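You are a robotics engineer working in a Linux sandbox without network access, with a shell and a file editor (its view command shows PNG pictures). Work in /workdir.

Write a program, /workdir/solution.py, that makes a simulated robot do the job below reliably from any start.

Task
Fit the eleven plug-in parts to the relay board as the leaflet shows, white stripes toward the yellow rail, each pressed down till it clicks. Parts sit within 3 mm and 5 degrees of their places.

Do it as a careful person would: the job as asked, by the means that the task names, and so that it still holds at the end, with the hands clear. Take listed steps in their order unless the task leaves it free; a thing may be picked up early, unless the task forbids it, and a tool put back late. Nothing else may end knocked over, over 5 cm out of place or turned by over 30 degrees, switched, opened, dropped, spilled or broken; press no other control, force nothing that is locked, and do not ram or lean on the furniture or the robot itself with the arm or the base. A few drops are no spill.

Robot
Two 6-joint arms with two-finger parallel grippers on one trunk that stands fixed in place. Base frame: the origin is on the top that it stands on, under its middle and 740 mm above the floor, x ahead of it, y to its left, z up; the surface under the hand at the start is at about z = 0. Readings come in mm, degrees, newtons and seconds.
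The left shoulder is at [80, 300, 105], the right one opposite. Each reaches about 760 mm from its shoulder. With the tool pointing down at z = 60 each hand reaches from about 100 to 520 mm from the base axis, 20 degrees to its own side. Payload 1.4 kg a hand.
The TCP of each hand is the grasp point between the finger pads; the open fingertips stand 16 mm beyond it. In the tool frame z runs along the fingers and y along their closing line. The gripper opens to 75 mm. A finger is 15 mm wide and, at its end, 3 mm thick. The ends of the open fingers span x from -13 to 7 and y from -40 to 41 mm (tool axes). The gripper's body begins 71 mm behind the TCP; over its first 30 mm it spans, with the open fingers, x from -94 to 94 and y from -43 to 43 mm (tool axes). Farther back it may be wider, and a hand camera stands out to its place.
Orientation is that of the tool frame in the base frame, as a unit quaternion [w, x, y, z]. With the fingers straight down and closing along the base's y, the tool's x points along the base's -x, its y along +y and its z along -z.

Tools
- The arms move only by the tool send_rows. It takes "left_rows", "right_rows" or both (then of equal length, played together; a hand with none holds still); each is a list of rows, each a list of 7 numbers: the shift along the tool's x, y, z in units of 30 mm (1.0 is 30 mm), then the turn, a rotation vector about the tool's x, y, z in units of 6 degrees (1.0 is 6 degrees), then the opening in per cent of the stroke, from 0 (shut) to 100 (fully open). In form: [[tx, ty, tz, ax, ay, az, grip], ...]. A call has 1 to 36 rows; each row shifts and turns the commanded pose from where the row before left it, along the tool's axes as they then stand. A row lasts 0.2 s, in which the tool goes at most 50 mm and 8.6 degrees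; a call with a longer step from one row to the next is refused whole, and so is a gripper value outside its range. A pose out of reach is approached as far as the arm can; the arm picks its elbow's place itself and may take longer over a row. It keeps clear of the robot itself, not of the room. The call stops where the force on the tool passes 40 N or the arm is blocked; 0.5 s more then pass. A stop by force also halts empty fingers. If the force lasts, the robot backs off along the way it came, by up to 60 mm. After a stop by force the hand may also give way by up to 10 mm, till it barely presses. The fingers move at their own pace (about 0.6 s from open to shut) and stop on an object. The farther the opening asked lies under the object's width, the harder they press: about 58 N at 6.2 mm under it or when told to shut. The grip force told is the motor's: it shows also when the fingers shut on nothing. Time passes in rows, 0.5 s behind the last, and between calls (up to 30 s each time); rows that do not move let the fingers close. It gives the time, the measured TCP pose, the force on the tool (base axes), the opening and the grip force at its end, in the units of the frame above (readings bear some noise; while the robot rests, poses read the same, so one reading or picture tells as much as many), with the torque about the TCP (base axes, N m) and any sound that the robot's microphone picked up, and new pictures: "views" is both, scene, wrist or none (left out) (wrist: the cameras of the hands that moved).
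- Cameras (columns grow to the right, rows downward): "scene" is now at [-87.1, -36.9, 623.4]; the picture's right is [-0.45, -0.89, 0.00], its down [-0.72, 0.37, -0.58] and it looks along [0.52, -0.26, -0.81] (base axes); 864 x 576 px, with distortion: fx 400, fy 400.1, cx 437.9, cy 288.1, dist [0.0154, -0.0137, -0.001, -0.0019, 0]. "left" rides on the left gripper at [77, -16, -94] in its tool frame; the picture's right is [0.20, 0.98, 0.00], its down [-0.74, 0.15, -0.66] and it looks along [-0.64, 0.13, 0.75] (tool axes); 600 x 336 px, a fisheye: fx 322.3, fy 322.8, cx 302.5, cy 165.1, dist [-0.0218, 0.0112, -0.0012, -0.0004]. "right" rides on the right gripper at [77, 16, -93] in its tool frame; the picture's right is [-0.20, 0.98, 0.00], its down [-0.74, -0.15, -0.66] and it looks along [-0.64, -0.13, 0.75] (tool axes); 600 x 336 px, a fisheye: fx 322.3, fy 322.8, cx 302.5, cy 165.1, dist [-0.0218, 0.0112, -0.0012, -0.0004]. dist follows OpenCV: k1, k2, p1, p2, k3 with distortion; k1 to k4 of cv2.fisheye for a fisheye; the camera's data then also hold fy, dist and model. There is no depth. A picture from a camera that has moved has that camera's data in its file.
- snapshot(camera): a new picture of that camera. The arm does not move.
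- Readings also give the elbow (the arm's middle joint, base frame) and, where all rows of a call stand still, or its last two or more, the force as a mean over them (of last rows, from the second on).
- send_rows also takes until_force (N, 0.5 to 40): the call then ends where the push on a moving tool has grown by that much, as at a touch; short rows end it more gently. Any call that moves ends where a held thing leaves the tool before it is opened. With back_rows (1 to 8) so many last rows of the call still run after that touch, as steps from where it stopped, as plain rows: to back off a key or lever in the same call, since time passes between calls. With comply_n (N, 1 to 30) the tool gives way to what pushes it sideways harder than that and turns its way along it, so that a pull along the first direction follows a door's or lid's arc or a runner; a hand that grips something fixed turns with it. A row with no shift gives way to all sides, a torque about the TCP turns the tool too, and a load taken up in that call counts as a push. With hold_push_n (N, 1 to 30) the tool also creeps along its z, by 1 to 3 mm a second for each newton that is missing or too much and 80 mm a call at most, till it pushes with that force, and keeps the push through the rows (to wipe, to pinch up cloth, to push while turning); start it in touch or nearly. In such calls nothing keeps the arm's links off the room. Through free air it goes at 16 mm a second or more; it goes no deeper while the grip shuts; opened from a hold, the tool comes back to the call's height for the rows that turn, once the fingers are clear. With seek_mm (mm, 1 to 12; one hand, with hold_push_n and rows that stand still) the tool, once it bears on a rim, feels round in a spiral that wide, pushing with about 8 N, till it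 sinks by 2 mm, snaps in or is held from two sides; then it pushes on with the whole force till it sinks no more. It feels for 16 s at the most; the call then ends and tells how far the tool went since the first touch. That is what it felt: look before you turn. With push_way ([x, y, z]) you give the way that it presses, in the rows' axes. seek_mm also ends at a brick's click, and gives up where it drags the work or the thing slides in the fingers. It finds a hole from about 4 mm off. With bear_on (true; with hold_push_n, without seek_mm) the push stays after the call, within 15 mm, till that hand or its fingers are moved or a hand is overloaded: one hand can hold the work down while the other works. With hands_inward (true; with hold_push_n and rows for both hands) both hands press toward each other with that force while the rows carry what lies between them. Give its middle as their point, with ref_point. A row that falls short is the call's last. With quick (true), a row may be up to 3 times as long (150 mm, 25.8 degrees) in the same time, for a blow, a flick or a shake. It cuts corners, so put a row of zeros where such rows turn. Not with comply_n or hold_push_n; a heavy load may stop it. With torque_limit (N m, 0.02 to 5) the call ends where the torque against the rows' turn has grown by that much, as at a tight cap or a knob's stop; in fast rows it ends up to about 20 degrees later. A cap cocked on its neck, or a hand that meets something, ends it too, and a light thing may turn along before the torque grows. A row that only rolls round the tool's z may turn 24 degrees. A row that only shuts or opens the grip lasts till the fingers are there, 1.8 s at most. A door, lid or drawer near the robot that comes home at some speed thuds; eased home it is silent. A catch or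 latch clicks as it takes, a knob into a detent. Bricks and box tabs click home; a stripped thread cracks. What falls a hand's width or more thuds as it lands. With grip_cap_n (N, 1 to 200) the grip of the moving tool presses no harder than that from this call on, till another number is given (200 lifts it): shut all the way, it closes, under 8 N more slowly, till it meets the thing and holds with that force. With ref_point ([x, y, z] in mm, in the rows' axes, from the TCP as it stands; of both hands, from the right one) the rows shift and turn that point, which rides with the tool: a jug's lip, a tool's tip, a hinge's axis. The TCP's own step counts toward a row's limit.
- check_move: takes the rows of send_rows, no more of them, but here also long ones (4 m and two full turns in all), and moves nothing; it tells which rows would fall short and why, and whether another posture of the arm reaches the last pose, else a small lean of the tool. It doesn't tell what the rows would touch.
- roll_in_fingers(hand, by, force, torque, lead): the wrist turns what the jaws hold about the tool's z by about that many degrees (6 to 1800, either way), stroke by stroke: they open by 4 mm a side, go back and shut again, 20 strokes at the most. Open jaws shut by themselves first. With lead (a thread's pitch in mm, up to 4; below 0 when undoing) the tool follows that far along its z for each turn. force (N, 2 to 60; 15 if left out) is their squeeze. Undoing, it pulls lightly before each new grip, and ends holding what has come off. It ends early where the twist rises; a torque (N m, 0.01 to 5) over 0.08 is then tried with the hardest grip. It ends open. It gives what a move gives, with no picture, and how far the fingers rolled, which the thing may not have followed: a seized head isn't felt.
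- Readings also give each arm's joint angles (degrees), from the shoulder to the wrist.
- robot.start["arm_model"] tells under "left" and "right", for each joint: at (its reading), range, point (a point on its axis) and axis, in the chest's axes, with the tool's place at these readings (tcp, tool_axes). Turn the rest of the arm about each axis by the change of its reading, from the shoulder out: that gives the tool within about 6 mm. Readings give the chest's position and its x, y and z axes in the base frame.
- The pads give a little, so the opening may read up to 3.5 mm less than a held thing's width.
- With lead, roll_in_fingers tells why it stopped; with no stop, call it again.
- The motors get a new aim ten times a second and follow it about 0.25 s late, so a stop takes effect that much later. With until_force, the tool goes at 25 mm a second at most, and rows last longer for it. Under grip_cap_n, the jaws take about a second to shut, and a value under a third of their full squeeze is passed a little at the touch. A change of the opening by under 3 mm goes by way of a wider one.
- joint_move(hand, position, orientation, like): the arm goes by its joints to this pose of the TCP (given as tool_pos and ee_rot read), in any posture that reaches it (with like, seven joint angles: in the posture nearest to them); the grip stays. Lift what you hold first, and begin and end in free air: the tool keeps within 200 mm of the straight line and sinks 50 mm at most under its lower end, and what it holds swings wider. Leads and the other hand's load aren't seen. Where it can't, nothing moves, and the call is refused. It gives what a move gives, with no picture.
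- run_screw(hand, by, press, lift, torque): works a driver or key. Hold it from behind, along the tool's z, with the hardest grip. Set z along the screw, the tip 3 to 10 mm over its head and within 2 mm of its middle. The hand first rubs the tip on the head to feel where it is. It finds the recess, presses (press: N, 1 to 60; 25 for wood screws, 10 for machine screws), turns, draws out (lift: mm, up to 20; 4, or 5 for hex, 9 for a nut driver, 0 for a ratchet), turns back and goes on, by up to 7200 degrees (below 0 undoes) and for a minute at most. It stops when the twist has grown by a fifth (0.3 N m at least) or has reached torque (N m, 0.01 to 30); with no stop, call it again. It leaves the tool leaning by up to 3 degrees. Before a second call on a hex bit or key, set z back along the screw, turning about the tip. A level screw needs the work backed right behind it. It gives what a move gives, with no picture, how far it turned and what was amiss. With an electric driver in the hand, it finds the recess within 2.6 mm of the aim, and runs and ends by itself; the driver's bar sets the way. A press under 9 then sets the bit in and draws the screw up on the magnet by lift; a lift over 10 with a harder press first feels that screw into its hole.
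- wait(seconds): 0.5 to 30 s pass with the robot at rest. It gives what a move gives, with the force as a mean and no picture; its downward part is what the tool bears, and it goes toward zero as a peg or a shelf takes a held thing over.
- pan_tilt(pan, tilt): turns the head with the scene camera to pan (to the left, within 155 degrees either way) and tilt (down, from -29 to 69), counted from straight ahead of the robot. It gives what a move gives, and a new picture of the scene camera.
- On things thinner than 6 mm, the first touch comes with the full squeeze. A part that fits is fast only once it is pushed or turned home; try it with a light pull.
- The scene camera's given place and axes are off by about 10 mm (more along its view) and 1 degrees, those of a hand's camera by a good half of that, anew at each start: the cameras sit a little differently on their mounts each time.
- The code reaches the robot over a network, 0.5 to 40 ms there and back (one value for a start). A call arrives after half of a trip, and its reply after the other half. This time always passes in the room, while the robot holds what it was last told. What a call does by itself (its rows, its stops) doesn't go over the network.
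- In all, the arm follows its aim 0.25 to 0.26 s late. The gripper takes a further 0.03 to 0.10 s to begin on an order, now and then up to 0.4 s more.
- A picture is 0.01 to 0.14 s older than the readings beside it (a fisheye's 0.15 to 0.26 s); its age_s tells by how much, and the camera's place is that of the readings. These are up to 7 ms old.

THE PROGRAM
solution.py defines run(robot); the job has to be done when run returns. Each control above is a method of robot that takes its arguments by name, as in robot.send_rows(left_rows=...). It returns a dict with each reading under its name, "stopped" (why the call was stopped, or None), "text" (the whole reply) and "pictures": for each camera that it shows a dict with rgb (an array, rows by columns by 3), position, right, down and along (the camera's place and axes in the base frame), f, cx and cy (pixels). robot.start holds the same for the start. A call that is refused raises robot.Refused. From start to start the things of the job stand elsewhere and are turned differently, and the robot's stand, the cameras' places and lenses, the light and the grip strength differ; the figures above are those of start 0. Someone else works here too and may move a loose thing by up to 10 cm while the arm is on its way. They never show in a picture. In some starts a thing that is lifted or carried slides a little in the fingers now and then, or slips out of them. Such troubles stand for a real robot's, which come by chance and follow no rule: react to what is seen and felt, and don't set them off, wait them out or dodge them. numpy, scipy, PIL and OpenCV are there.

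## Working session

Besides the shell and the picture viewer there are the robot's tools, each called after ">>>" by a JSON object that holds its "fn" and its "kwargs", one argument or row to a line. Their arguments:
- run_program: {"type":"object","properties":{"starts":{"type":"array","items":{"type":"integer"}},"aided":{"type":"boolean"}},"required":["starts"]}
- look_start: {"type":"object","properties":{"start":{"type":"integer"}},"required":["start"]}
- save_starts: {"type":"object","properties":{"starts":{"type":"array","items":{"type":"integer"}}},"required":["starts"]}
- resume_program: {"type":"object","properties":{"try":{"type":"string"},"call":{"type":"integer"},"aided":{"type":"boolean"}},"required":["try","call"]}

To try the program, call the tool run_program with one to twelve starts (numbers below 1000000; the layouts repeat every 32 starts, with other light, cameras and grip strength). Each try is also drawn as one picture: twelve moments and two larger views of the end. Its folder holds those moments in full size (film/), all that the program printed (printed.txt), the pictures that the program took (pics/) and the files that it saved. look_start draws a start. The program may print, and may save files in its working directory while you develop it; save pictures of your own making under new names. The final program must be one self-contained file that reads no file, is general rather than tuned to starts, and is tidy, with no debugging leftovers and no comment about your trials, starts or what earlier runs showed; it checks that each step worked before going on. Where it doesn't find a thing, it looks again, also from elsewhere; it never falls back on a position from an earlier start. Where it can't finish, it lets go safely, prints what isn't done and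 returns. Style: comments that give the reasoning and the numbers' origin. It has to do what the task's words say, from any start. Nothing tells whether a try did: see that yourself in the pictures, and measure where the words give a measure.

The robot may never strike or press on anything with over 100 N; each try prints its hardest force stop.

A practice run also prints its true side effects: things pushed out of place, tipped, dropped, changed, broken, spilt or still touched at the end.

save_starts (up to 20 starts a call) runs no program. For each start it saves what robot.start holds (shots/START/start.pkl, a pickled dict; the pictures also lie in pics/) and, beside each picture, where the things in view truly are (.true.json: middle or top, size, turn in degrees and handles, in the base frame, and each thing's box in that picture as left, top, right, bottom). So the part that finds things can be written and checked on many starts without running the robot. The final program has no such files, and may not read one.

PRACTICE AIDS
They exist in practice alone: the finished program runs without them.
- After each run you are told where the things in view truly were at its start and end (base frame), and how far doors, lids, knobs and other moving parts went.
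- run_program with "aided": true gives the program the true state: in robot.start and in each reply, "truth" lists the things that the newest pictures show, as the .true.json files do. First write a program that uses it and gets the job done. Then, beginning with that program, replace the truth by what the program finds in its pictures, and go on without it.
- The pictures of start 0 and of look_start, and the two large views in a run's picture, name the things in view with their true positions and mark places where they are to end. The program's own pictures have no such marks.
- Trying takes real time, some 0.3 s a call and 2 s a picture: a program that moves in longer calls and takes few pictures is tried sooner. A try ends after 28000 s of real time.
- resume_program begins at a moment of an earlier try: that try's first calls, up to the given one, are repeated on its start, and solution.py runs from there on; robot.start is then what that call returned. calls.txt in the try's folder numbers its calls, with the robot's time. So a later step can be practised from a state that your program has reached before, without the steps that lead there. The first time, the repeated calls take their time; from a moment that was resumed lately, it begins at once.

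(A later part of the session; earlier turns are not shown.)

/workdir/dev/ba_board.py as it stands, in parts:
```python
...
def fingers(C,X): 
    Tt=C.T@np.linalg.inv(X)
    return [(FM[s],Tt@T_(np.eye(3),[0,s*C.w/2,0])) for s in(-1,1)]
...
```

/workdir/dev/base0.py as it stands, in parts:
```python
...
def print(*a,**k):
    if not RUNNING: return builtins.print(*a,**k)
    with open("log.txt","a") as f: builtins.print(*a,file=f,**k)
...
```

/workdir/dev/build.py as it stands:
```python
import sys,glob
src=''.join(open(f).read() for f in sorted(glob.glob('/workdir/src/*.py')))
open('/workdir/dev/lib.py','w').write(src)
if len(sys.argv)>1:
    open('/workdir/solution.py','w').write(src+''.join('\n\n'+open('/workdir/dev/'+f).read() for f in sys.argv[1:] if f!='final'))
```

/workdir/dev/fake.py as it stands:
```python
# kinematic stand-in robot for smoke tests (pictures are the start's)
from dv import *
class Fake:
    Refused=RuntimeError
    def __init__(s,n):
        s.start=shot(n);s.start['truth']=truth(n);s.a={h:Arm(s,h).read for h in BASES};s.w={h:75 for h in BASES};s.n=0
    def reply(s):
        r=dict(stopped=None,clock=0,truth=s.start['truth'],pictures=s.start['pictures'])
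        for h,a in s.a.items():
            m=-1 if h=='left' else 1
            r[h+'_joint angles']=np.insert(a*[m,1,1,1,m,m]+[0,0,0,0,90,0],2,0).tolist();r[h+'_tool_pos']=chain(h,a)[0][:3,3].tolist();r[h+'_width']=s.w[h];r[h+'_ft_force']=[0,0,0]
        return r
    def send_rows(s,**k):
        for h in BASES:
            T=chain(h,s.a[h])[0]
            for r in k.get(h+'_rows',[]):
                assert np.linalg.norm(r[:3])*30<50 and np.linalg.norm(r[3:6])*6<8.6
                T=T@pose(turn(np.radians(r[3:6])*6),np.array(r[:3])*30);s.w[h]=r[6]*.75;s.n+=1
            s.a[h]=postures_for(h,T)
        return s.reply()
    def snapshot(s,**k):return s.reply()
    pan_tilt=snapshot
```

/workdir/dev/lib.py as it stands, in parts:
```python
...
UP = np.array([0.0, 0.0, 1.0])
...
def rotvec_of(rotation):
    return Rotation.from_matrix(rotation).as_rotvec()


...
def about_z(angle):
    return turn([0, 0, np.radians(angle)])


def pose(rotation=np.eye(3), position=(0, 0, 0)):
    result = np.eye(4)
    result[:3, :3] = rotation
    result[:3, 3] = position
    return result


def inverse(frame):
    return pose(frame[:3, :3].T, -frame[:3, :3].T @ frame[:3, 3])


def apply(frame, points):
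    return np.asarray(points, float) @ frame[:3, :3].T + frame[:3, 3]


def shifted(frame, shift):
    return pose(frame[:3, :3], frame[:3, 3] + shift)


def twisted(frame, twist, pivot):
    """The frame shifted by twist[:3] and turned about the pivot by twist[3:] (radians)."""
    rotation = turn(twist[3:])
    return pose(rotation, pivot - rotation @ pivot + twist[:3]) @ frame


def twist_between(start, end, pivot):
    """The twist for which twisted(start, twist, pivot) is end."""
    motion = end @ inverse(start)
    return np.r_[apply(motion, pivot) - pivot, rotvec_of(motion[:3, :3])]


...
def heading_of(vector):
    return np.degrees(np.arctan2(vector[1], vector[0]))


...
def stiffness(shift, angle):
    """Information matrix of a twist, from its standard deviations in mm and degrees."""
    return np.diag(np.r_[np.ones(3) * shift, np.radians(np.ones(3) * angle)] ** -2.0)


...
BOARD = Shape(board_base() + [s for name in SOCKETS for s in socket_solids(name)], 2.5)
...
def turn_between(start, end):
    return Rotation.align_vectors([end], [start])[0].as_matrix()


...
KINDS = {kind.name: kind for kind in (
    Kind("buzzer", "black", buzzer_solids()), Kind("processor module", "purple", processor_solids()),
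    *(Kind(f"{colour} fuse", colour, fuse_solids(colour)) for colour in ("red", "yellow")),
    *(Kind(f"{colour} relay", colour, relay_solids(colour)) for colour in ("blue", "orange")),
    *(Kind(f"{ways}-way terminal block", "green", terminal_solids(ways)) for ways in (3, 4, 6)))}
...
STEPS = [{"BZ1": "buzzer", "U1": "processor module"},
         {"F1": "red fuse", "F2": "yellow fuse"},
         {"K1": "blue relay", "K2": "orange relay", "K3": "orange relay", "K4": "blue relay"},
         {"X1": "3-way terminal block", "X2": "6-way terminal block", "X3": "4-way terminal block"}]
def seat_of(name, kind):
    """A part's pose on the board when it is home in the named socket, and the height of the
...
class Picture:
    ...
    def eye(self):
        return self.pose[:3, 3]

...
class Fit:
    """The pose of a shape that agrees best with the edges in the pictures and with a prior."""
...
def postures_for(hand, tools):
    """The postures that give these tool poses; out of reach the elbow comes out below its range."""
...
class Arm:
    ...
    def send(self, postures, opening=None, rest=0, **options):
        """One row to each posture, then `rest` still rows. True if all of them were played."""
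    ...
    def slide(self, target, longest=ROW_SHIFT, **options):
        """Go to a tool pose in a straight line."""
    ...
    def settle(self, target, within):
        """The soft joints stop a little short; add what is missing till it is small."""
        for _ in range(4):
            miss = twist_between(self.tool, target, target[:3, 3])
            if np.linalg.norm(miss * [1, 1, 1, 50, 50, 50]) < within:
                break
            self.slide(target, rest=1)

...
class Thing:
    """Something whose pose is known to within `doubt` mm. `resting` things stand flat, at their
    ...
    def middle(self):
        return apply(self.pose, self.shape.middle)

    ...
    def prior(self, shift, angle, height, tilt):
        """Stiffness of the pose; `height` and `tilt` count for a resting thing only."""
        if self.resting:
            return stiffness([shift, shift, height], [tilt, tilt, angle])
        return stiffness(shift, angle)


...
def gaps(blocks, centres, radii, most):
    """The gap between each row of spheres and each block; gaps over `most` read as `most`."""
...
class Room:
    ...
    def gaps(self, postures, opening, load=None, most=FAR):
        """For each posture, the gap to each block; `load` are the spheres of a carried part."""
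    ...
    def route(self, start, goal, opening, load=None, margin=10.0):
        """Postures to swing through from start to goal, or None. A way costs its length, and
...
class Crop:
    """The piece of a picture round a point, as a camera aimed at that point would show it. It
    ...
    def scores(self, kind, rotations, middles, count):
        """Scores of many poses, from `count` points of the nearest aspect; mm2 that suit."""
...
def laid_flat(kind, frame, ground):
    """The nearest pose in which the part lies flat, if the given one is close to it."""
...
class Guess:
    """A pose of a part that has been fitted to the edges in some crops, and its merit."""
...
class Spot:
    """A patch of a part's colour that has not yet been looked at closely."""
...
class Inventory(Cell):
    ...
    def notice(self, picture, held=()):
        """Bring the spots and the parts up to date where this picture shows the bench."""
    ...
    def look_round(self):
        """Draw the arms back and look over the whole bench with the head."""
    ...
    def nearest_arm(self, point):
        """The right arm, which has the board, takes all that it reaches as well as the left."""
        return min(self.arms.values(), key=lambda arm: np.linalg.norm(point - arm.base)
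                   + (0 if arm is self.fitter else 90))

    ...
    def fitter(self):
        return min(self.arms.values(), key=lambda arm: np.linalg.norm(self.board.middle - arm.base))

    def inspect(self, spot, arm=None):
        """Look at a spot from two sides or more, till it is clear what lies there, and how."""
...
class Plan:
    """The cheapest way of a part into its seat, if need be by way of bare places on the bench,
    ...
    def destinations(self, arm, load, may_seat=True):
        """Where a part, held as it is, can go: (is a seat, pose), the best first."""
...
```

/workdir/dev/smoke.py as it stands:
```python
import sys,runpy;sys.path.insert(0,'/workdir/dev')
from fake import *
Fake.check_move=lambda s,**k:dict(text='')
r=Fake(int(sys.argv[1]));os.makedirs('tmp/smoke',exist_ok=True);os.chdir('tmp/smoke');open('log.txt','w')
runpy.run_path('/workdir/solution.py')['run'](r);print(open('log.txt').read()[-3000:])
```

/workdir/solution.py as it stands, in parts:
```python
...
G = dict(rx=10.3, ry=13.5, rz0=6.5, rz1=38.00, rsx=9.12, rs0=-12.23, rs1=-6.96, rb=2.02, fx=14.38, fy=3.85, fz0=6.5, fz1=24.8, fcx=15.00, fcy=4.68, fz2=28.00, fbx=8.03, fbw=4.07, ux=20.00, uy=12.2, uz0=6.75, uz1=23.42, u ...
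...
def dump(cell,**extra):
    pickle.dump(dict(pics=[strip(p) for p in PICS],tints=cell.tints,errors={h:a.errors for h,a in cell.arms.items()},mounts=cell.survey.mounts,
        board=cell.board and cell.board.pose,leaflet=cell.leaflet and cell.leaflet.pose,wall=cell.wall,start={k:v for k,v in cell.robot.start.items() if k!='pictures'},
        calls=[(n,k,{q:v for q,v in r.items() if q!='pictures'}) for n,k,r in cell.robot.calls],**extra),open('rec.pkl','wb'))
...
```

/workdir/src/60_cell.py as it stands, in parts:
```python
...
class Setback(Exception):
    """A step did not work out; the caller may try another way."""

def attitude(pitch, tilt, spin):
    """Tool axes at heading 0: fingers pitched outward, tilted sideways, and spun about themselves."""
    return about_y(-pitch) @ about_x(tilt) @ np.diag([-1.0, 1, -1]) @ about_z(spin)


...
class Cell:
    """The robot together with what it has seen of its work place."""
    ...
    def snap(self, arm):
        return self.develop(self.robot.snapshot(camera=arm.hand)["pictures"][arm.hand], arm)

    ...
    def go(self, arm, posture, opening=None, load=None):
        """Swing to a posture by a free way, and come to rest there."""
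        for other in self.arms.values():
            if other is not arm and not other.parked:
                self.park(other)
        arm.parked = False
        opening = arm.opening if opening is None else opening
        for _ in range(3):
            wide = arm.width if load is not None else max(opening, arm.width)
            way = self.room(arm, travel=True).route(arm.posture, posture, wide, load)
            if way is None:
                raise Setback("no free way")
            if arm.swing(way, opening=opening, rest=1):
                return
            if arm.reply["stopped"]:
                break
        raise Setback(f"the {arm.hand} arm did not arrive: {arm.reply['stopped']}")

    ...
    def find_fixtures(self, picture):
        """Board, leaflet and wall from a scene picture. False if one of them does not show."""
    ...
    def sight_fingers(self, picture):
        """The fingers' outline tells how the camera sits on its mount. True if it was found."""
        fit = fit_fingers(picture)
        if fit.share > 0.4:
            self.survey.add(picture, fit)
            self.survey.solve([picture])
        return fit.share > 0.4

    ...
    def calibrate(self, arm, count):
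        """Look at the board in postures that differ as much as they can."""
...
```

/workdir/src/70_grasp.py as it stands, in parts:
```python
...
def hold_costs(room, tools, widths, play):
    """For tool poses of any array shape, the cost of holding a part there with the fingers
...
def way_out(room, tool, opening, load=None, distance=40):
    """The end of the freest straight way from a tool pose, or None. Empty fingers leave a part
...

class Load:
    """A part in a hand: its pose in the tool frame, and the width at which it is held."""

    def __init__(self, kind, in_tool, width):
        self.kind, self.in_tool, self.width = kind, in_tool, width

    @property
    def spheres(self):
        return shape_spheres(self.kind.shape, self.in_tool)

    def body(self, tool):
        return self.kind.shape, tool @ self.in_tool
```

View /workdir/tmp/m.png

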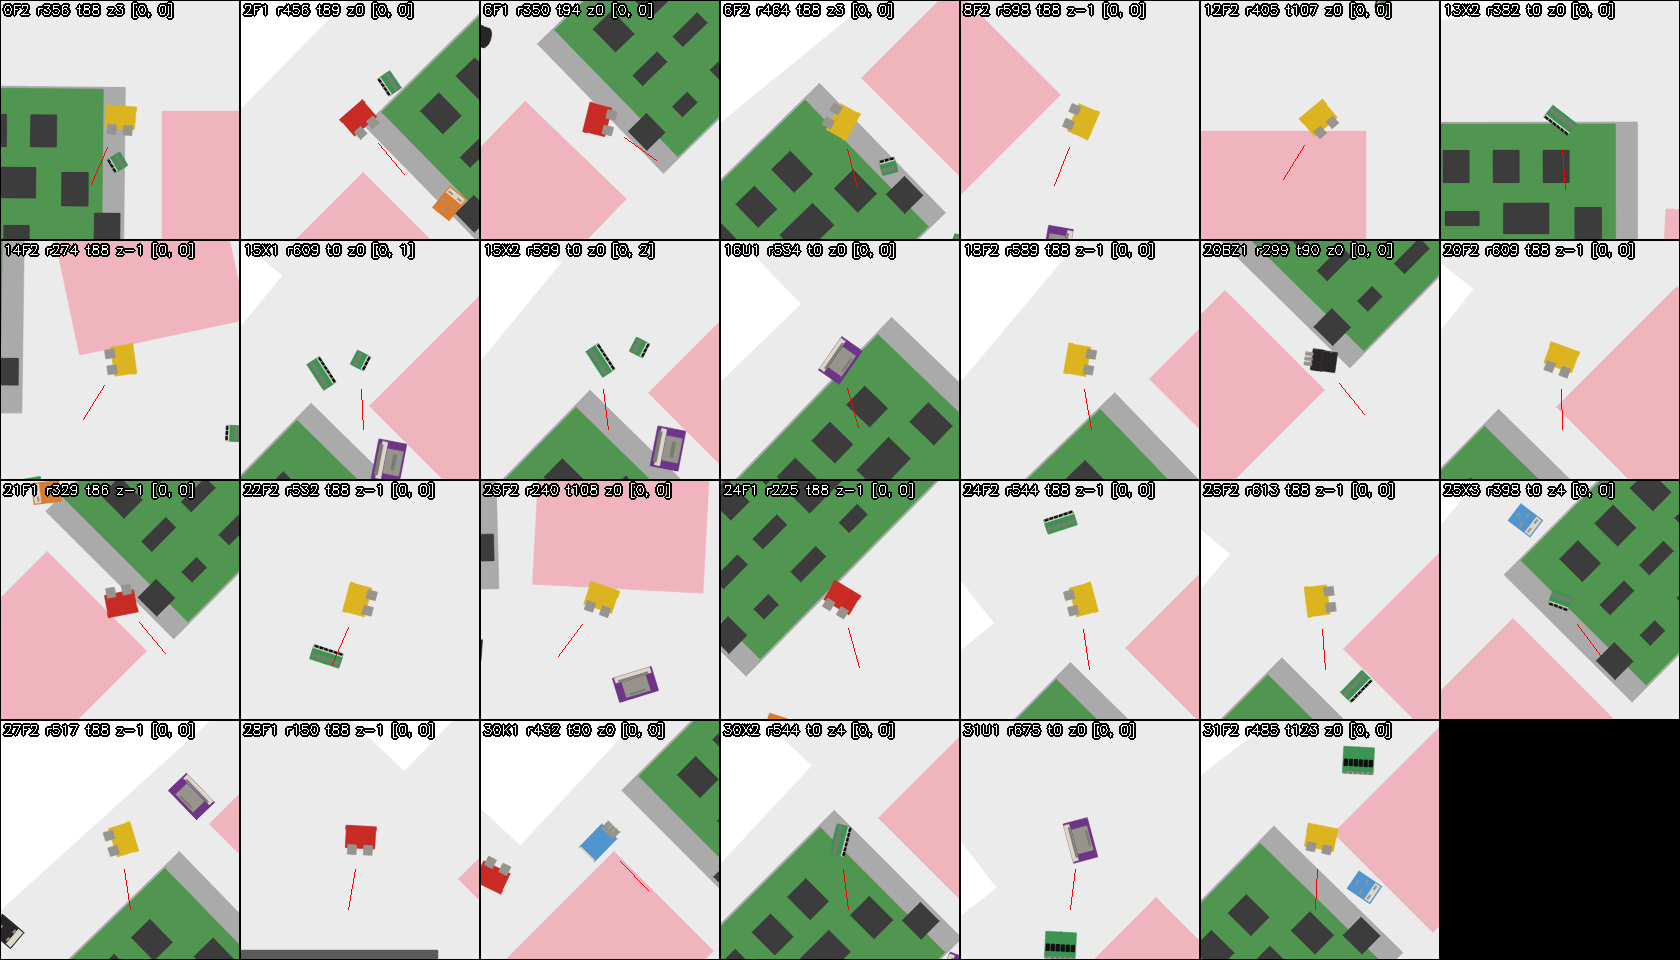

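```bash
cd /workdir; export OMP_NUM_THREADS=1 OPENBLAS_NUM_THREADS=1
cat > src/78_hands.py <<'E'

# ------------------------------------------------------------------------ handling parts

def in_axes(frame, information):
    """An information matrix that is given in a frame's axes, in those of the base."""
    axes = np.kron(np.eye(2), frame[:3, :3])
    return axes @ information @ axes.T


class Hands(Inventory):
    """Takes parts up and sets them down. Each step is aimed from a picture taken just before."""

    TOUCH = 9.0     # N; the joints' friction alone shows as up to 6 N in a slow move

    def approach(self, arm, target):
        """A slow straight move that ends at a touch. Gives how far it stayed short, in mm."""
        arm.slide(target, 10, rest=1, until_force=self.TOUCH)
        return np.linalg.norm(arm.tool[:3, 3] - target[:3, 3]) if arm.reply["stopped"] else 0.0

    def leave(self, arm, without=(), load=None):
        """Draw the hand out from between things."""
        room = self.room(arm, without)
        for distance in (40, 20):
            end = way_out(room, arm.tool, arm.width, load, distance)
            if end is not None:
                return arm.slide(end, 14, rest=1)
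        return arm.slide(shifted(arm.tool, -30 * arm.tool[:3, 2]), 10, rest=1)

    def recheck(self, picture, part):
        """Fit a part anew in a close picture. If it is not as it was, it becomes a spot again."""
        bodies = self.bodies([part])
        crops = [Crop(picture, part.middle, part.kind.colour, bodies)]
        guess = Guess(part.kind, part.pose, part.resting, crops, bodies, part.prior(2.5, 3, 0.6, 0.7))
        if guess.filled < 0.65 or guess.fit.share < 0.4:
            self.lose(part)
            self.notice(picture)
            raise Setback(f"the {part.kind.name} is not where it was")
        self.notice(picture)
        return guess.pose

    def lose(self, part):
        if part in self.parts:
            self.parts.remove(part)
        self.spots.append(Spot(part.kind.colour, part.middle, 500))

    def pick(self, arm, part, grasp, width):
        """Take a part by a grasp (the tool's pose in the part's frame) and lift it."""
        room, tool = self.room(arm, [part], alone=True), part.pose @ grasp
        plays = np.array([8, 6, 4.5, 3, 2])
        # Open as wide as leaves the fingers as far from other things as from the part.
        free = [room.gaps(postures_for(arm.hand, tool[None]), width + 2 * play)[0, :-1].min() for play in plays]
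        opening = width + 2 * plays[np.argmax(np.minimum(free, plays))]
        hover = way_out(room, tool, opening)
        if hover is None:
            raise Setback("no straight way to the part")
        self.go(arm, postures_for(arm.hand, hover), opening)
        seen = self.recheck(self.snap(arm), part)
        tool, way = seen @ grasp, hover[:3, 3] - tool[:3, 3]
        arm.slide(shifted(tool, 0.75 * way), rest=1)
        short = self.approach(arm, tool)
        if short > 3.5:
            self.leave(arm, [part])
            self.lose(part)
            raise Setback(f"the fingers met something {short:.0f} mm early")
        arm.settle(shifted(arm.tool, 0.7 * UP) if short else tool, 0.8)
        in_tool = inverse(arm.tool) @ seen
        arm.send([], opening=0, rest=1)
        self.parts.remove(part)
        if not width - 4.5 < arm.width < width + 2.5:
            felt = arm.width
            arm.send([], opening=opening, rest=1)
            self.leave(arm)
            self.lose(part)
            raise Setback(f"the fingers closed to {felt:.1f} mm, not {width:.1f}")
        load = Load(part.kind, squared_up(in_tool, grasp), width)
        self.leave(arm, load=load)
        return load

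    def sight_load(self, picture, load):
        """Find how the part now sits in the fingers. It can slide between the pads and turn about
        their closing line, but hardly in other ways. False if it is not there."""
        kind, tool = load.kind, picture.tool
        expected, pivot = tool @ load.in_tool, apply(tool, (0, 0, 8))
        bodies = self.bodies()
        crop = Crop(picture, apply(expected, kind.shape.middle), kind.colour, bodies)
        slides = np.array(list(itertools.product(np.arange(-10, 10.1, 2), [0], np.arange(-8, 12.1, 2)))) @ tool[:3, :3].T
        turned = np.array([twisted(expected, np.r_[0, 0, 0, np.radians(angle) * tool[:3, 1]], pivot)
                           for angle in range(-40, 41, 5)])
        rotations = np.repeat(turned[:, :3, :3], len(slides), 0)
        middles = ((turned @ [*kind.shape.middle, 1])[:, None, :3] + slides).reshape(-1, 3)
        best = crop.scores(kind, rotations, middles, 400).argmax()
        slid = pose(rotations[best], middles[best] - rotations[best] @ kind.shape.middle)
        kept, moved = (Guess(kind, start, False, [crop], bodies, in_axes(tool, stiffness([s, 0.5, s], [1, 2 * s, 1])))
                       for start, s in ((expected, 1.5), (slid, 3)))
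        guess = moved if moved.merit > 1.06 * kept.merit else kept
        load.in_tool = inverse(tool) @ guess.pose
        return guess.filled > 0.55 and guess.fit.share > 0.3

    def look_at_load(self, arm, load):
        """A picture in which the load has been found; if it has gone, the hand is opened."""
        picture = self.snap(arm)
        arm.send([], rest=1)
        if arm.width < load.width - 5 or not self.sight_load(picture, load):
            raise Slipped(f"the {load.kind.name} has slipped")
        return picture

    def set_down(self, arm, load, frame):
        """Set the load down in a pose, and see how it has come to rest."""
        hover = way_out(self.room(arm, alone=True), frame @ inverse(load.in_tool), load.width, load)
        if hover is None:
            raise Setback("no straight way down")
        self.go(arm, postures_for(arm.hand, hover), load=load)
        picture = self.look_at_load(arm, load)
        self.notice(picture, [load.body(picture.tool)])
        tool = frame @ inverse(load.in_tool)
        if hold_costs(self.room(arm), shifted(tool, 1.5 * UP)[None], load.width, 1)[0] == np.inf:
            raise Setback("the part cannot be set down as it now sits")
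        arm.slide(shifted(tool, 10 * UP), rest=1)
        arm.settle(shifted(tool, 7 * UP), 1)
        self.approach(arm, shifted(tool, -1.5 * UP))
        self.let_go(arm, load)

    def let_go(self, arm, load):
        kind, frame = load.kind, arm.tool @ load.in_tool
        flat = laid_flat(kind, frame, self.ground)
        part = Thing(kind, kind.shape, frame if flat is None else flat, flat is not None, 1.5)
        arm.send([], opening=load.width + 12, rest=1)
        self.leave(arm)
        self.parts.append(part)
        part.pose = self.recheck(self.snap(arm), part)
E
python3 - <<'E'
s=open('/workdir/src/60_cell.py').read()
s=s.replace('''def attitude(''','''class Slipped(Setback):
    """The part is no longer in the fingers."""


def attitude(''')
s=s.replace("route(arm.posture, posture, wide, load)","route(arm.posture, posture, wide, load and load.spheres)")
s=s.replace("wide = arm.width if load is not None else max(opening, arm.width)","wide = load.width if load else max(opening, arm.width)")
open('/workdir/src/60_cell.py','w').write(s)
s=open('/workdir/src/70_grasp.py').read()
s=s.replace('''class Load:''','''def squared_up(in_tool, grasp):
    """Closing, the pads turn a part's faces square to them and bring it to their middle."""
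    across, point = in_tool[:3, :3] @ grasp[:3, 1], apply(in_tool @ grasp, (0, 0, 8))
    return twisted(in_tool, np.r_[0, -point[1], 0, rotvec_of(turn_between(across, [0, 1, 0]))], point)


class Load:''')
open('/workdir/src/70_grasp.py','w').write(s)
E
cat > dev/rec.py <<'E'
# ---- dev harness
import pickle, time, traceback, builtins, os, io
np.set_printoptions(precision=1,suppress=True,linewidth=200)
def log(*a):
    with open('log.txt','a') as f: builtins.print(*a,file=f)
K57=np.array([1,1,1,57.3,57.3,57.3])
class Rec:
    def __init__(s,robot): s.r=robot;s.start=robot.start;s.Refused=robot.Refused;s.n=0;s.truth=robot.start.get('truth');s.clock=0;s.npic=0;s.verbose=False
    def __getattr__(s,n):
        f=getattr(s.r,n)
        def g(**k):
            r=f(**k);s.n+=1;s.clock=r.get('clock',s.clock)
            with open('calls.pkl','ab') as fh:pickle.dump((s.n,n,k,{q:v for q,v in r.items() if q not in('pictures','truth')}),fh)
            if r.get('truth'):s.truth=r['truth']
            odd={q:v for q,v in r.items() if not q.startswith(('left_','right_','chest','head','clock','text','pictures','truth')) and v is not None}
            if odd:log('   !',s.n,n,odd)
            return r
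        return g
_develop=Cell.develop
def develop(self,data,arm=None):
    p=_develop(self,data,arm);R=self.robot;R.npic+=1;p.no=R.npic;os.makedirs('p',exist_ok=True)
    d=dict(raw=p.raw,camera=p.camera,told=p.told,pose=p.pose,size=p.size,fisheye=p.fisheye,focal=p.focal,centre=p.centre,distortion=p.distortion,width=arm.width if arm else 0,
        tint=self.tints.get(p.camera),truth=R.truth,call=R.n,board=self.board and self.board.pose,by=[f.name for f in traceback.extract_stack()[-5:-1]],
        things=[(t.kind if isinstance(t.kind,str) else t.kind.name,t.pose) for t in (*self.kitting,*self.parts,*self.fitted.values(),*[self.leaflet]*bool(self.leaflet))],**{k:getattr(p,k) for k in('read','causes','tool') if hasattr(p,k)})
    pickle.dump(d,open(f'p/{p.no}.pkl','wb'));return p
Cell.develop=develop
def note(p,*a):
    with open('notes.pkl','ab') as f:pickle.dump((p.no,p.pose,getattr(p,'tool',None),*a),f)
class Pk(pickle.Pickler):
    def persistent_id(s,o):
        if isinstance(o,Rec):return ('robot',)
        if isinstance(o,type) and globals().get(o.__name__) is o:return('g',o.__name__)
        if isinstance(o,Kind):return('kind',o.name)
        if isinstance(o,Shape):
            for n in('BOARD','LEAFLET','KITTING_BLOCK'):
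                if globals()[n] is o:return('g',n)
            for k in KINDS.values():
                if k.shape is o:return('shape',k.name)
def checkpoint(cell,**extra):
    R=cell.robot;Pk(open(f'state{R.n}.pkl','wb')).dump((cell,extra));log('checkpoint',R.n,list(extra))
def restore(robot,path):
    class U(pickle.Unpickler):
        def persistent_load(s,i):return robot if i[0]=='robot' else globals()[i[1]] if i[0]=='g' else KINDS[i[1]] if i[0]=='kind' else KINDS[i[1]].shape
    return U(open('/workdir/runs/'+path,'rb')).load()
def wrap(cls,name,after):
    old=getattr(cls,name)
    def new(self,*a,**k):
        try:r=old(self,*a,**k)
        except Setback as e:log(' X',self.robot.n,name,e);raise
        after(self,r,*a,**k);return r
    setattr(cls,name,new)
def near_truth(self,kind,p):
    ts=[t for t in self.robot.truth or [] if kind.name.split()[-1] in t['name'] and np.linalg.norm(p-t['centre'])<30]
    return min(ts,key=lambda t:np.linalg.norm(p-t['centre'])) if ts else None
def told(self,kind,T):
    m=apply(T,kind.shape.middle);t=near_truth(self,kind,m)
    return f"{kind.name} {m} yaw {heading_of(T[:,0]):.0f} tilt {np.degrees(np.arccos(np.clip(T[2,2],-1,1))):.0f}"+(f" | true {t['name'][:9]} {t['centre']} {t['yaw']} {t['tilt']}" if t else '')
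wrap(Cell,'sight_board',lambda s,f,p,*a:(log('board',p.no,p.camera,'FAIL' if f is None else '%.2f %d strain %.1f'%(f.share,f.matched,s.survey.strains[-1]))))
wrap(Inventory,'inspect',lambda s,r,sp,*a:log('inspect',s.robot.npic,sp.colour,sp.middle,'->',r and told(s,r.kind,r.pose)))
wrap(Hands,'recheck',lambda s,r,p,part:(log('  recheck',p.no,twist_between(part.pose,r,part.middle)*K57,told(s,part.kind,r)),note(p,'part',part.kind.name,r)))
wrap(Hands,'approach',lambda s,r,a,t:log('  approach',s.robot.n,'short %.1f'%r,(a.tool-t)[:3,3],a.force))
wrap(Hands,'pick',lambda s,r,a,part,g,w:log('  picked',s.robot.n,a.hand,'width %.1f of %.1f'%(a.width,w)))
_sl=Hands.sight_load
def sight_load(self,p,load):
    b=load.in_tool;r=_sl(self,p,load);log('  load',p.no,r,twist_between(b,load.in_tool,np.array([0,0,8.]))*K57);note(p,'load',load.kind.name,p.tool@load.in_tool);return r
Hands.sight_load=sight_load
_Gi=Guess.__init__
def Gi(s,*a,**k):
    _Gi(s,*a,**k)
    if len(a)>5:log('     guess filled %.2f share %.2f n %d merit %.0f'%(s.filled,s.fit.share,s.fit.matched,s.merit))
Guess.__init__=Gi
E
cat > dev/exp7.py <<'E'
def begin(robot):
    c=Hands(robot);pics=robot.start['pictures']
    P=c.develop(pics['scene']);ok=c.find_fixtures(P);c.notice(P) if False else 0
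    for h,a in c.arms.items():c.sight_fingers(c.develop(pics[h],a))
    c.look_round();log('spots',[(s.colour,s.middle) for s in c.spots])
    c.calibrate(c.fitter,6);c.board.doubt=1.5
    c.look_round();log('spots',[(s.colour,s.middle) for s in c.spots],'kit',[(k.pose[:2,3],heading_of(k.pose[:,0])) for k in c.kitting])
    return c
def trace(c,arm,tag,target):
    log('    ',tag,c.robot.n,'t%.1f'%c.robot.clock,twist_between(target,arm.tool,target[:3,3])*K57,'F',arm.force,'w',arm.width)
def insert(c,arm,load,name,seat):
    kind=load.kind;rim=seat_of(name,kind)[1];local=inverse(c.board.pose)@seat
    c.go(arm,postures_for(arm.hand,shifted(seat,(rim+22)*UP)@inverse(load.in_tool)),load=load)
    for h in (rim+8,rim+3):
        P=c.look_at_load(arm,load);held=[load.body(P.tool)]
        fit=Fit([P],BOARD,c.board.pose,stiffness(3,1),(8,5,3,2,2),c.bodies([c.board])+held,pivot=seat[:3,3])
        log('  local',P.no,'%.2f %d'%(fit.share,fit.matched),twist_between(c.board.pose,fit.pose,seat[:3,3])*K57,told(c,kind,P.tool@load.in_tool));note(P,'board','',fit.pose)
        target=fit.pose@local@inverse(load.in_tool)
        arm.settle(shifted(target,h*UP),.6);trace(c,arm,'hover',target)
    checkpoint(c,arm=arm,load=load,name=name,target=target)
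    c.approach(arm,shifted(target,-3*UP));trace(c,arm,'touch',target)
    way=(-UP@arm.tool[:3,:3]).tolist()
    for F in (10,20,30):
        arm.send([],rest=5,hold_push_n=F,push_way=way);trace(c,arm,'push%d'%F,target)
    c.snap(arm);log('   true',near_truth(c,kind,apply(seat,kind.shape.middle)),'seat',apply(seat,kind.shape.middle))
    arm.send([],opening=load.width+8,rest=1);trace(c,arm,'open',target)
    c.leave(arm);P=c.snap(arm);c.fitted[name]=Thing(kind,kind.shape,seat,doubt=.5);note(P,'fitted',kind.name,seat)
    log('   true',near_truth(c,kind,apply(seat,kind.shape.middle)))
def run(robot):
    robot=Rec(robot);c=begin(robot);done=0
    for st in STEPS:
      for name,k in st.items():
        kind=KINDS[k];log('==',name,robot.n,'cpu %.0f'%time.process_time());arm=load=None
        try:
            for sp in [s for s in c.spots if s.colour==kind.colour and c.nearest_arm(s.middle) is c.fitter and np.linalg.norm(s.middle-c.fitter.base)<660]:
                if not any(p.kind is kind for p in c.parts):c.inspect(sp)
            part=next((p for p in c.parts if p.kind is kind),None)
            if not part:continue
            for _ in range(3):
                S=c.board.pose@seat_of(name,kind)[0];plan=Plan(c,kind,np.array([S]+[S@pose(about_z(180))]*(not kind.striped)),[part])
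                picks=plan.picks(part,lambda a:0 if a is c.fitter else np.inf)
                if not picks:log('no pick');break
                cost,arm,i=picks[0];G=plan.grasps;log('pick cost %.1f'%cost,apply(G.frames[i],(0,0,16)),G.frames[i][:3,2],G.widths[i])
                load=c.pick(arm,part,G.frames[i],G.widths[i]);c.look_at_load(arm,load)
                is_seat,frame=next(plan.destinations(arm,load,G.seating[i]))
                if is_seat:insert(c,arm,load,name,frame);break
                c.set_down(arm,load,frame);part=c.parts[-1]
        except Setback as e:
            log('setback',e)
            if arm and arm.opening==0:arm.send([],opening=75,rest=1)
        except Exception:log(traceback.format_exc());return
    checkpoint(c)
E
python3 dev/build.py rec.py exp7.py; python3 - <<'E'
import re
s=open('/workdir/dev/fake.py').read()
s=s.replace("    pan_tilt=snapshot","    pan_tilt=snapshot")
E
rm -rf tmp/smoke; timeout 500 python3 dev/smoke.py 17 | cut -c1-300
```

```text
spots [('orange', array([323.4, 227.4,  12. ])), ('blue', array([ 472.4, -308.8,   12. ])), ('purple', array([ 280.4, -597.2,   12. ])), ('blue', array([148.9, 136.3,  12. ])), ('black', array([ 225.8, -161.9,   12. ])), ('red', array([217.2,  54.3,  12. ])), ('green', array([ 462.7, -159.1,   12. ]
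board 7 right FAIL
board 8 right FAIL
board 9 right FAIL
board 10 right FAIL
board 11 right FAIL
board 12 right FAIL
board 13 right FAIL
board 14 right FAIL
board 15 right FAIL
board 16 right FAIL
spots [('orange', array([323.5, 227.5,  12. ])), ('blue', array([ 472.5, -308.8,   12. ])), ('purple', array([ 280.5, -597.1,   12. ])), ('blue', array([149. , 136.4,  12. ])), ('black', array([ 225.9, -161.9,   12. ])), ('red', array([217.3,  54.3,  12. ])), ('green', array([ 462.8, -159. ,   12. ]
== BZ1 29 cpu 12
inspect 25 black [ 225.9 -161.9   12. ] -> None
== U1 41 cpu 19
inspect 27 purple [ 280.5 -597.1   12. ] -> None
== F1 45 cpu 20
== F2 45 cpu 20
inspect 29 yellow [ 162.9 -273.    12. ] -> None
inspect 31 yellow [ 372.6 -182.8   36. ] -> None
inspect 33 yellow [  78.2 -150.4   12. ] -> None
inspect 35 yellow [ 103.2 -542.1   12. ] -> None
== K1 61 cpu 25
inspect 39 blue [ 472.5 -308.8   12. ] -> None
inspect 45 blue [307.5 -15.7  12. ] -> None
inspect 51 blue [ 252.1 -103.7   36. ] -> None
inspect 57 blue [ 453.6 -220.8   12. ] -> None
inspect 63 blue [ 124.4 -175.6   12. ] -> None
inspect 69 blue [ 147.2 -556.7   12. ] -> None
== K2 129 cpu 48
== K3 129 cpu 48
== K4 129 cpu 48
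== X1 129 cpu 48
inspect 75 green [ 357.7 -582.3   12. ] -> None
inspect 81 green [ 381.9 -661.2   12. ] -> None
 X 161 inspect no free way
setback no free way
== X2 161 cpu 71
inspect 91 green [492.8  31.   12. ] -> None
inspect 97 green [376.5 -29.3  12. ] -> None
inspect 103 green [384.8 -99.5  36. ] -> None
inspect 108 green [ 246.4 -108.2   12. ] -> None
inspect 113 green [ 179.1 -789.7   12. ] -> None
inspect 119 green [ 334.2 -231.1   36. ] -> None
inspect 125 green [ 379.9 -240.5   36. ] -> None
== X3 241 cpu 120
inspect 131 green [279.2 -27.3  12. ] -> None
inspect 137 green [ 555.9 -319.1   12. ] -> None
inspect 143 green [369.8 -18.2  12. ] -> None
inspect 149 green [ 228.5 -176.6   12. ] -> None
inspect 155 green [423.5 -27.5  12. ] -> None
checkpoint 301 []
```

>>> {"fn": "run_program", "kwargs": {
  "starts": [17,0],
  "aided": true
}}

```text
start 17: the program ran to its end; ended at 146 s after 76 calls; force stops 1, the hardest at 40 N; side effects: wj fuse0 is still touched; picture: runs/011_start17/film.png
truly, at the start (base frame, mm): blue relay middle [146.0, 119.0, 19.0], turned -4.0 degrees; orange relay middle [133.0, -152.0, 19.0], turned -130.0 degrees; orange relay middle [320.0, 209.0, 19.0], turned 53.0 degrees; blue relay middle [460.0, -322.0, 19.0], turned 109.0 degrees; red fuse middle [223.0, 43.0, 5.0], turned -66.0 degrees; yellow fuse middle [414.0, -589.0, 5.0], turned -100.0 degrees; processor module middle [276.0, -617.0, 13.0], turned -18.0 degrees; plug-in buzzer middle [220.0, -175.0, 16.0], turned 110.0 degrees; three-way terminal block middle [351.0, -590.0, 13.0], turned 172.0 degrees; six-way terminal block middle [461.0, -176.0, 13.0], turned 116.0 degrees; four-way terminal block middle [444.0, 188.0, 13.0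], turned 45.0 degrees; kitting block middle [325.0, -470.0, 6.0], turned -90.0 degrees; kitting block middle [325.0, 70.0, 6.0], turned -90.0 degrees; leaflet middle [631.0, -166.0, 133.0], turned -91.0 degrees
truly, at the end (base frame, mm): blue relay middle [146.0, 119.0, 19.0], turned -4.0 degrees; orange relay middle [133.0, -152.0, 19.0], turned -130.0 degrees; orange relay middle [320.0, 209.0, 19.0], turned 53.0 degrees; blue relay middle [460.0, -322.0, 19.0], turned 109.0 degrees; red fuse middle [223.0, 42.0, 42.0], turned -67.0 degrees; yellow fuse middle [414.0, -589.0, 5.0], turned -100.0 degrees; processor module middle [276.0, -617.0, 13.0], turned -18.0 degrees; plug-in buzzer middle [323.0, -298.0, 41.0], turned -90.0 degrees; three-way terminal block middle [351.0, -590.0, 13.0], turned 172.0 degrees; six-way terminal block middle [461.0, -176.0, 13.0], turned 116.0 degrees; four-way terminal block middle [444.0, 188.0, 13.0], turned 45.0 degrees; kitting block middle [325.0, 70.0, 6.0], turned -90.0 degrees

start 0: the program ran to its end; ended at 416 s after 248 calls; force stops 1, the hardest at 50 N; side effects: none; picture: runs/011_start0/film.png
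truly, at the start (base frame, mm): blue relay middle [231.0, -101.0, 19.0], turned 160.0 degrees; orange relay middle [473.0, -132.0, 19.0], turned -178.0 degrees; orange relay middle [359.0, 140.0, 19.0], turned -80.0 degrees; blue relay middle [538.0, -545.0, 19.0], turned -112.0 degrees; red fuse middle [211.0, -27.0, 5.0], turned -118.0 degrees; yellow fuse middle [386.0, -443.0, 9.0], turned 86.0 degrees; processor module middle [465.0, -698.0, 13.0], turned -38.0 degrees; plug-in buzzer middle [463.0, -197.0, 16.0], turned 47.0 degrees; three-way terminal block middle [344.0, -440.0, 17.0], turned -149.0 degrees; six-way terminal block middle [329.0, -723.0, 13.0], turned -167.0 degrees; four-way terminal block middle [130.0, 91.0, 13.0], turned -64.0 degrees; kitting block middle [325.0, -570.0, 6.0], turned -90.0 degrees; kitting block middle [325.0, -30.0, 6.0], turned -90.0 degrees
truly, at the end (base frame, mm): blue relay middle [231.0, -101.0, 19.0], turned 160.0 degrees; orange relay middle [383.0, -266.0, 51.0], turned -90.0 degrees; orange relay middle [359.0, 140.0, 19.0], turned -80.0 degrees; blue relay middle [381.0, -216.0, 45.0], turned -90.0 degrees; red fuse middle [329.0, -216.0, 40.0], turned 90.0 degrees; yellow fuse middle [386.0, -443.0, 9.0], turned 86.0 degrees; processor module middle [329.0, -336.0, 40.0], turned -90.0 degrees; plug-in buzzer middle [323.0, -398.0, 41.0], turned -91.0 degrees; three-way terminal block middle [343.0, -243.0, 31.0], turned -179.0 degrees; six-way terminal block middle [329.0, -725.0, 13.0], turned -167.0 degrees; kitting block middle [325.0, -570.0, 6.0], turned -90.0 degrees; kitting block middle [325.0, -30.0, 6.0], turned -90.0 degrees
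```

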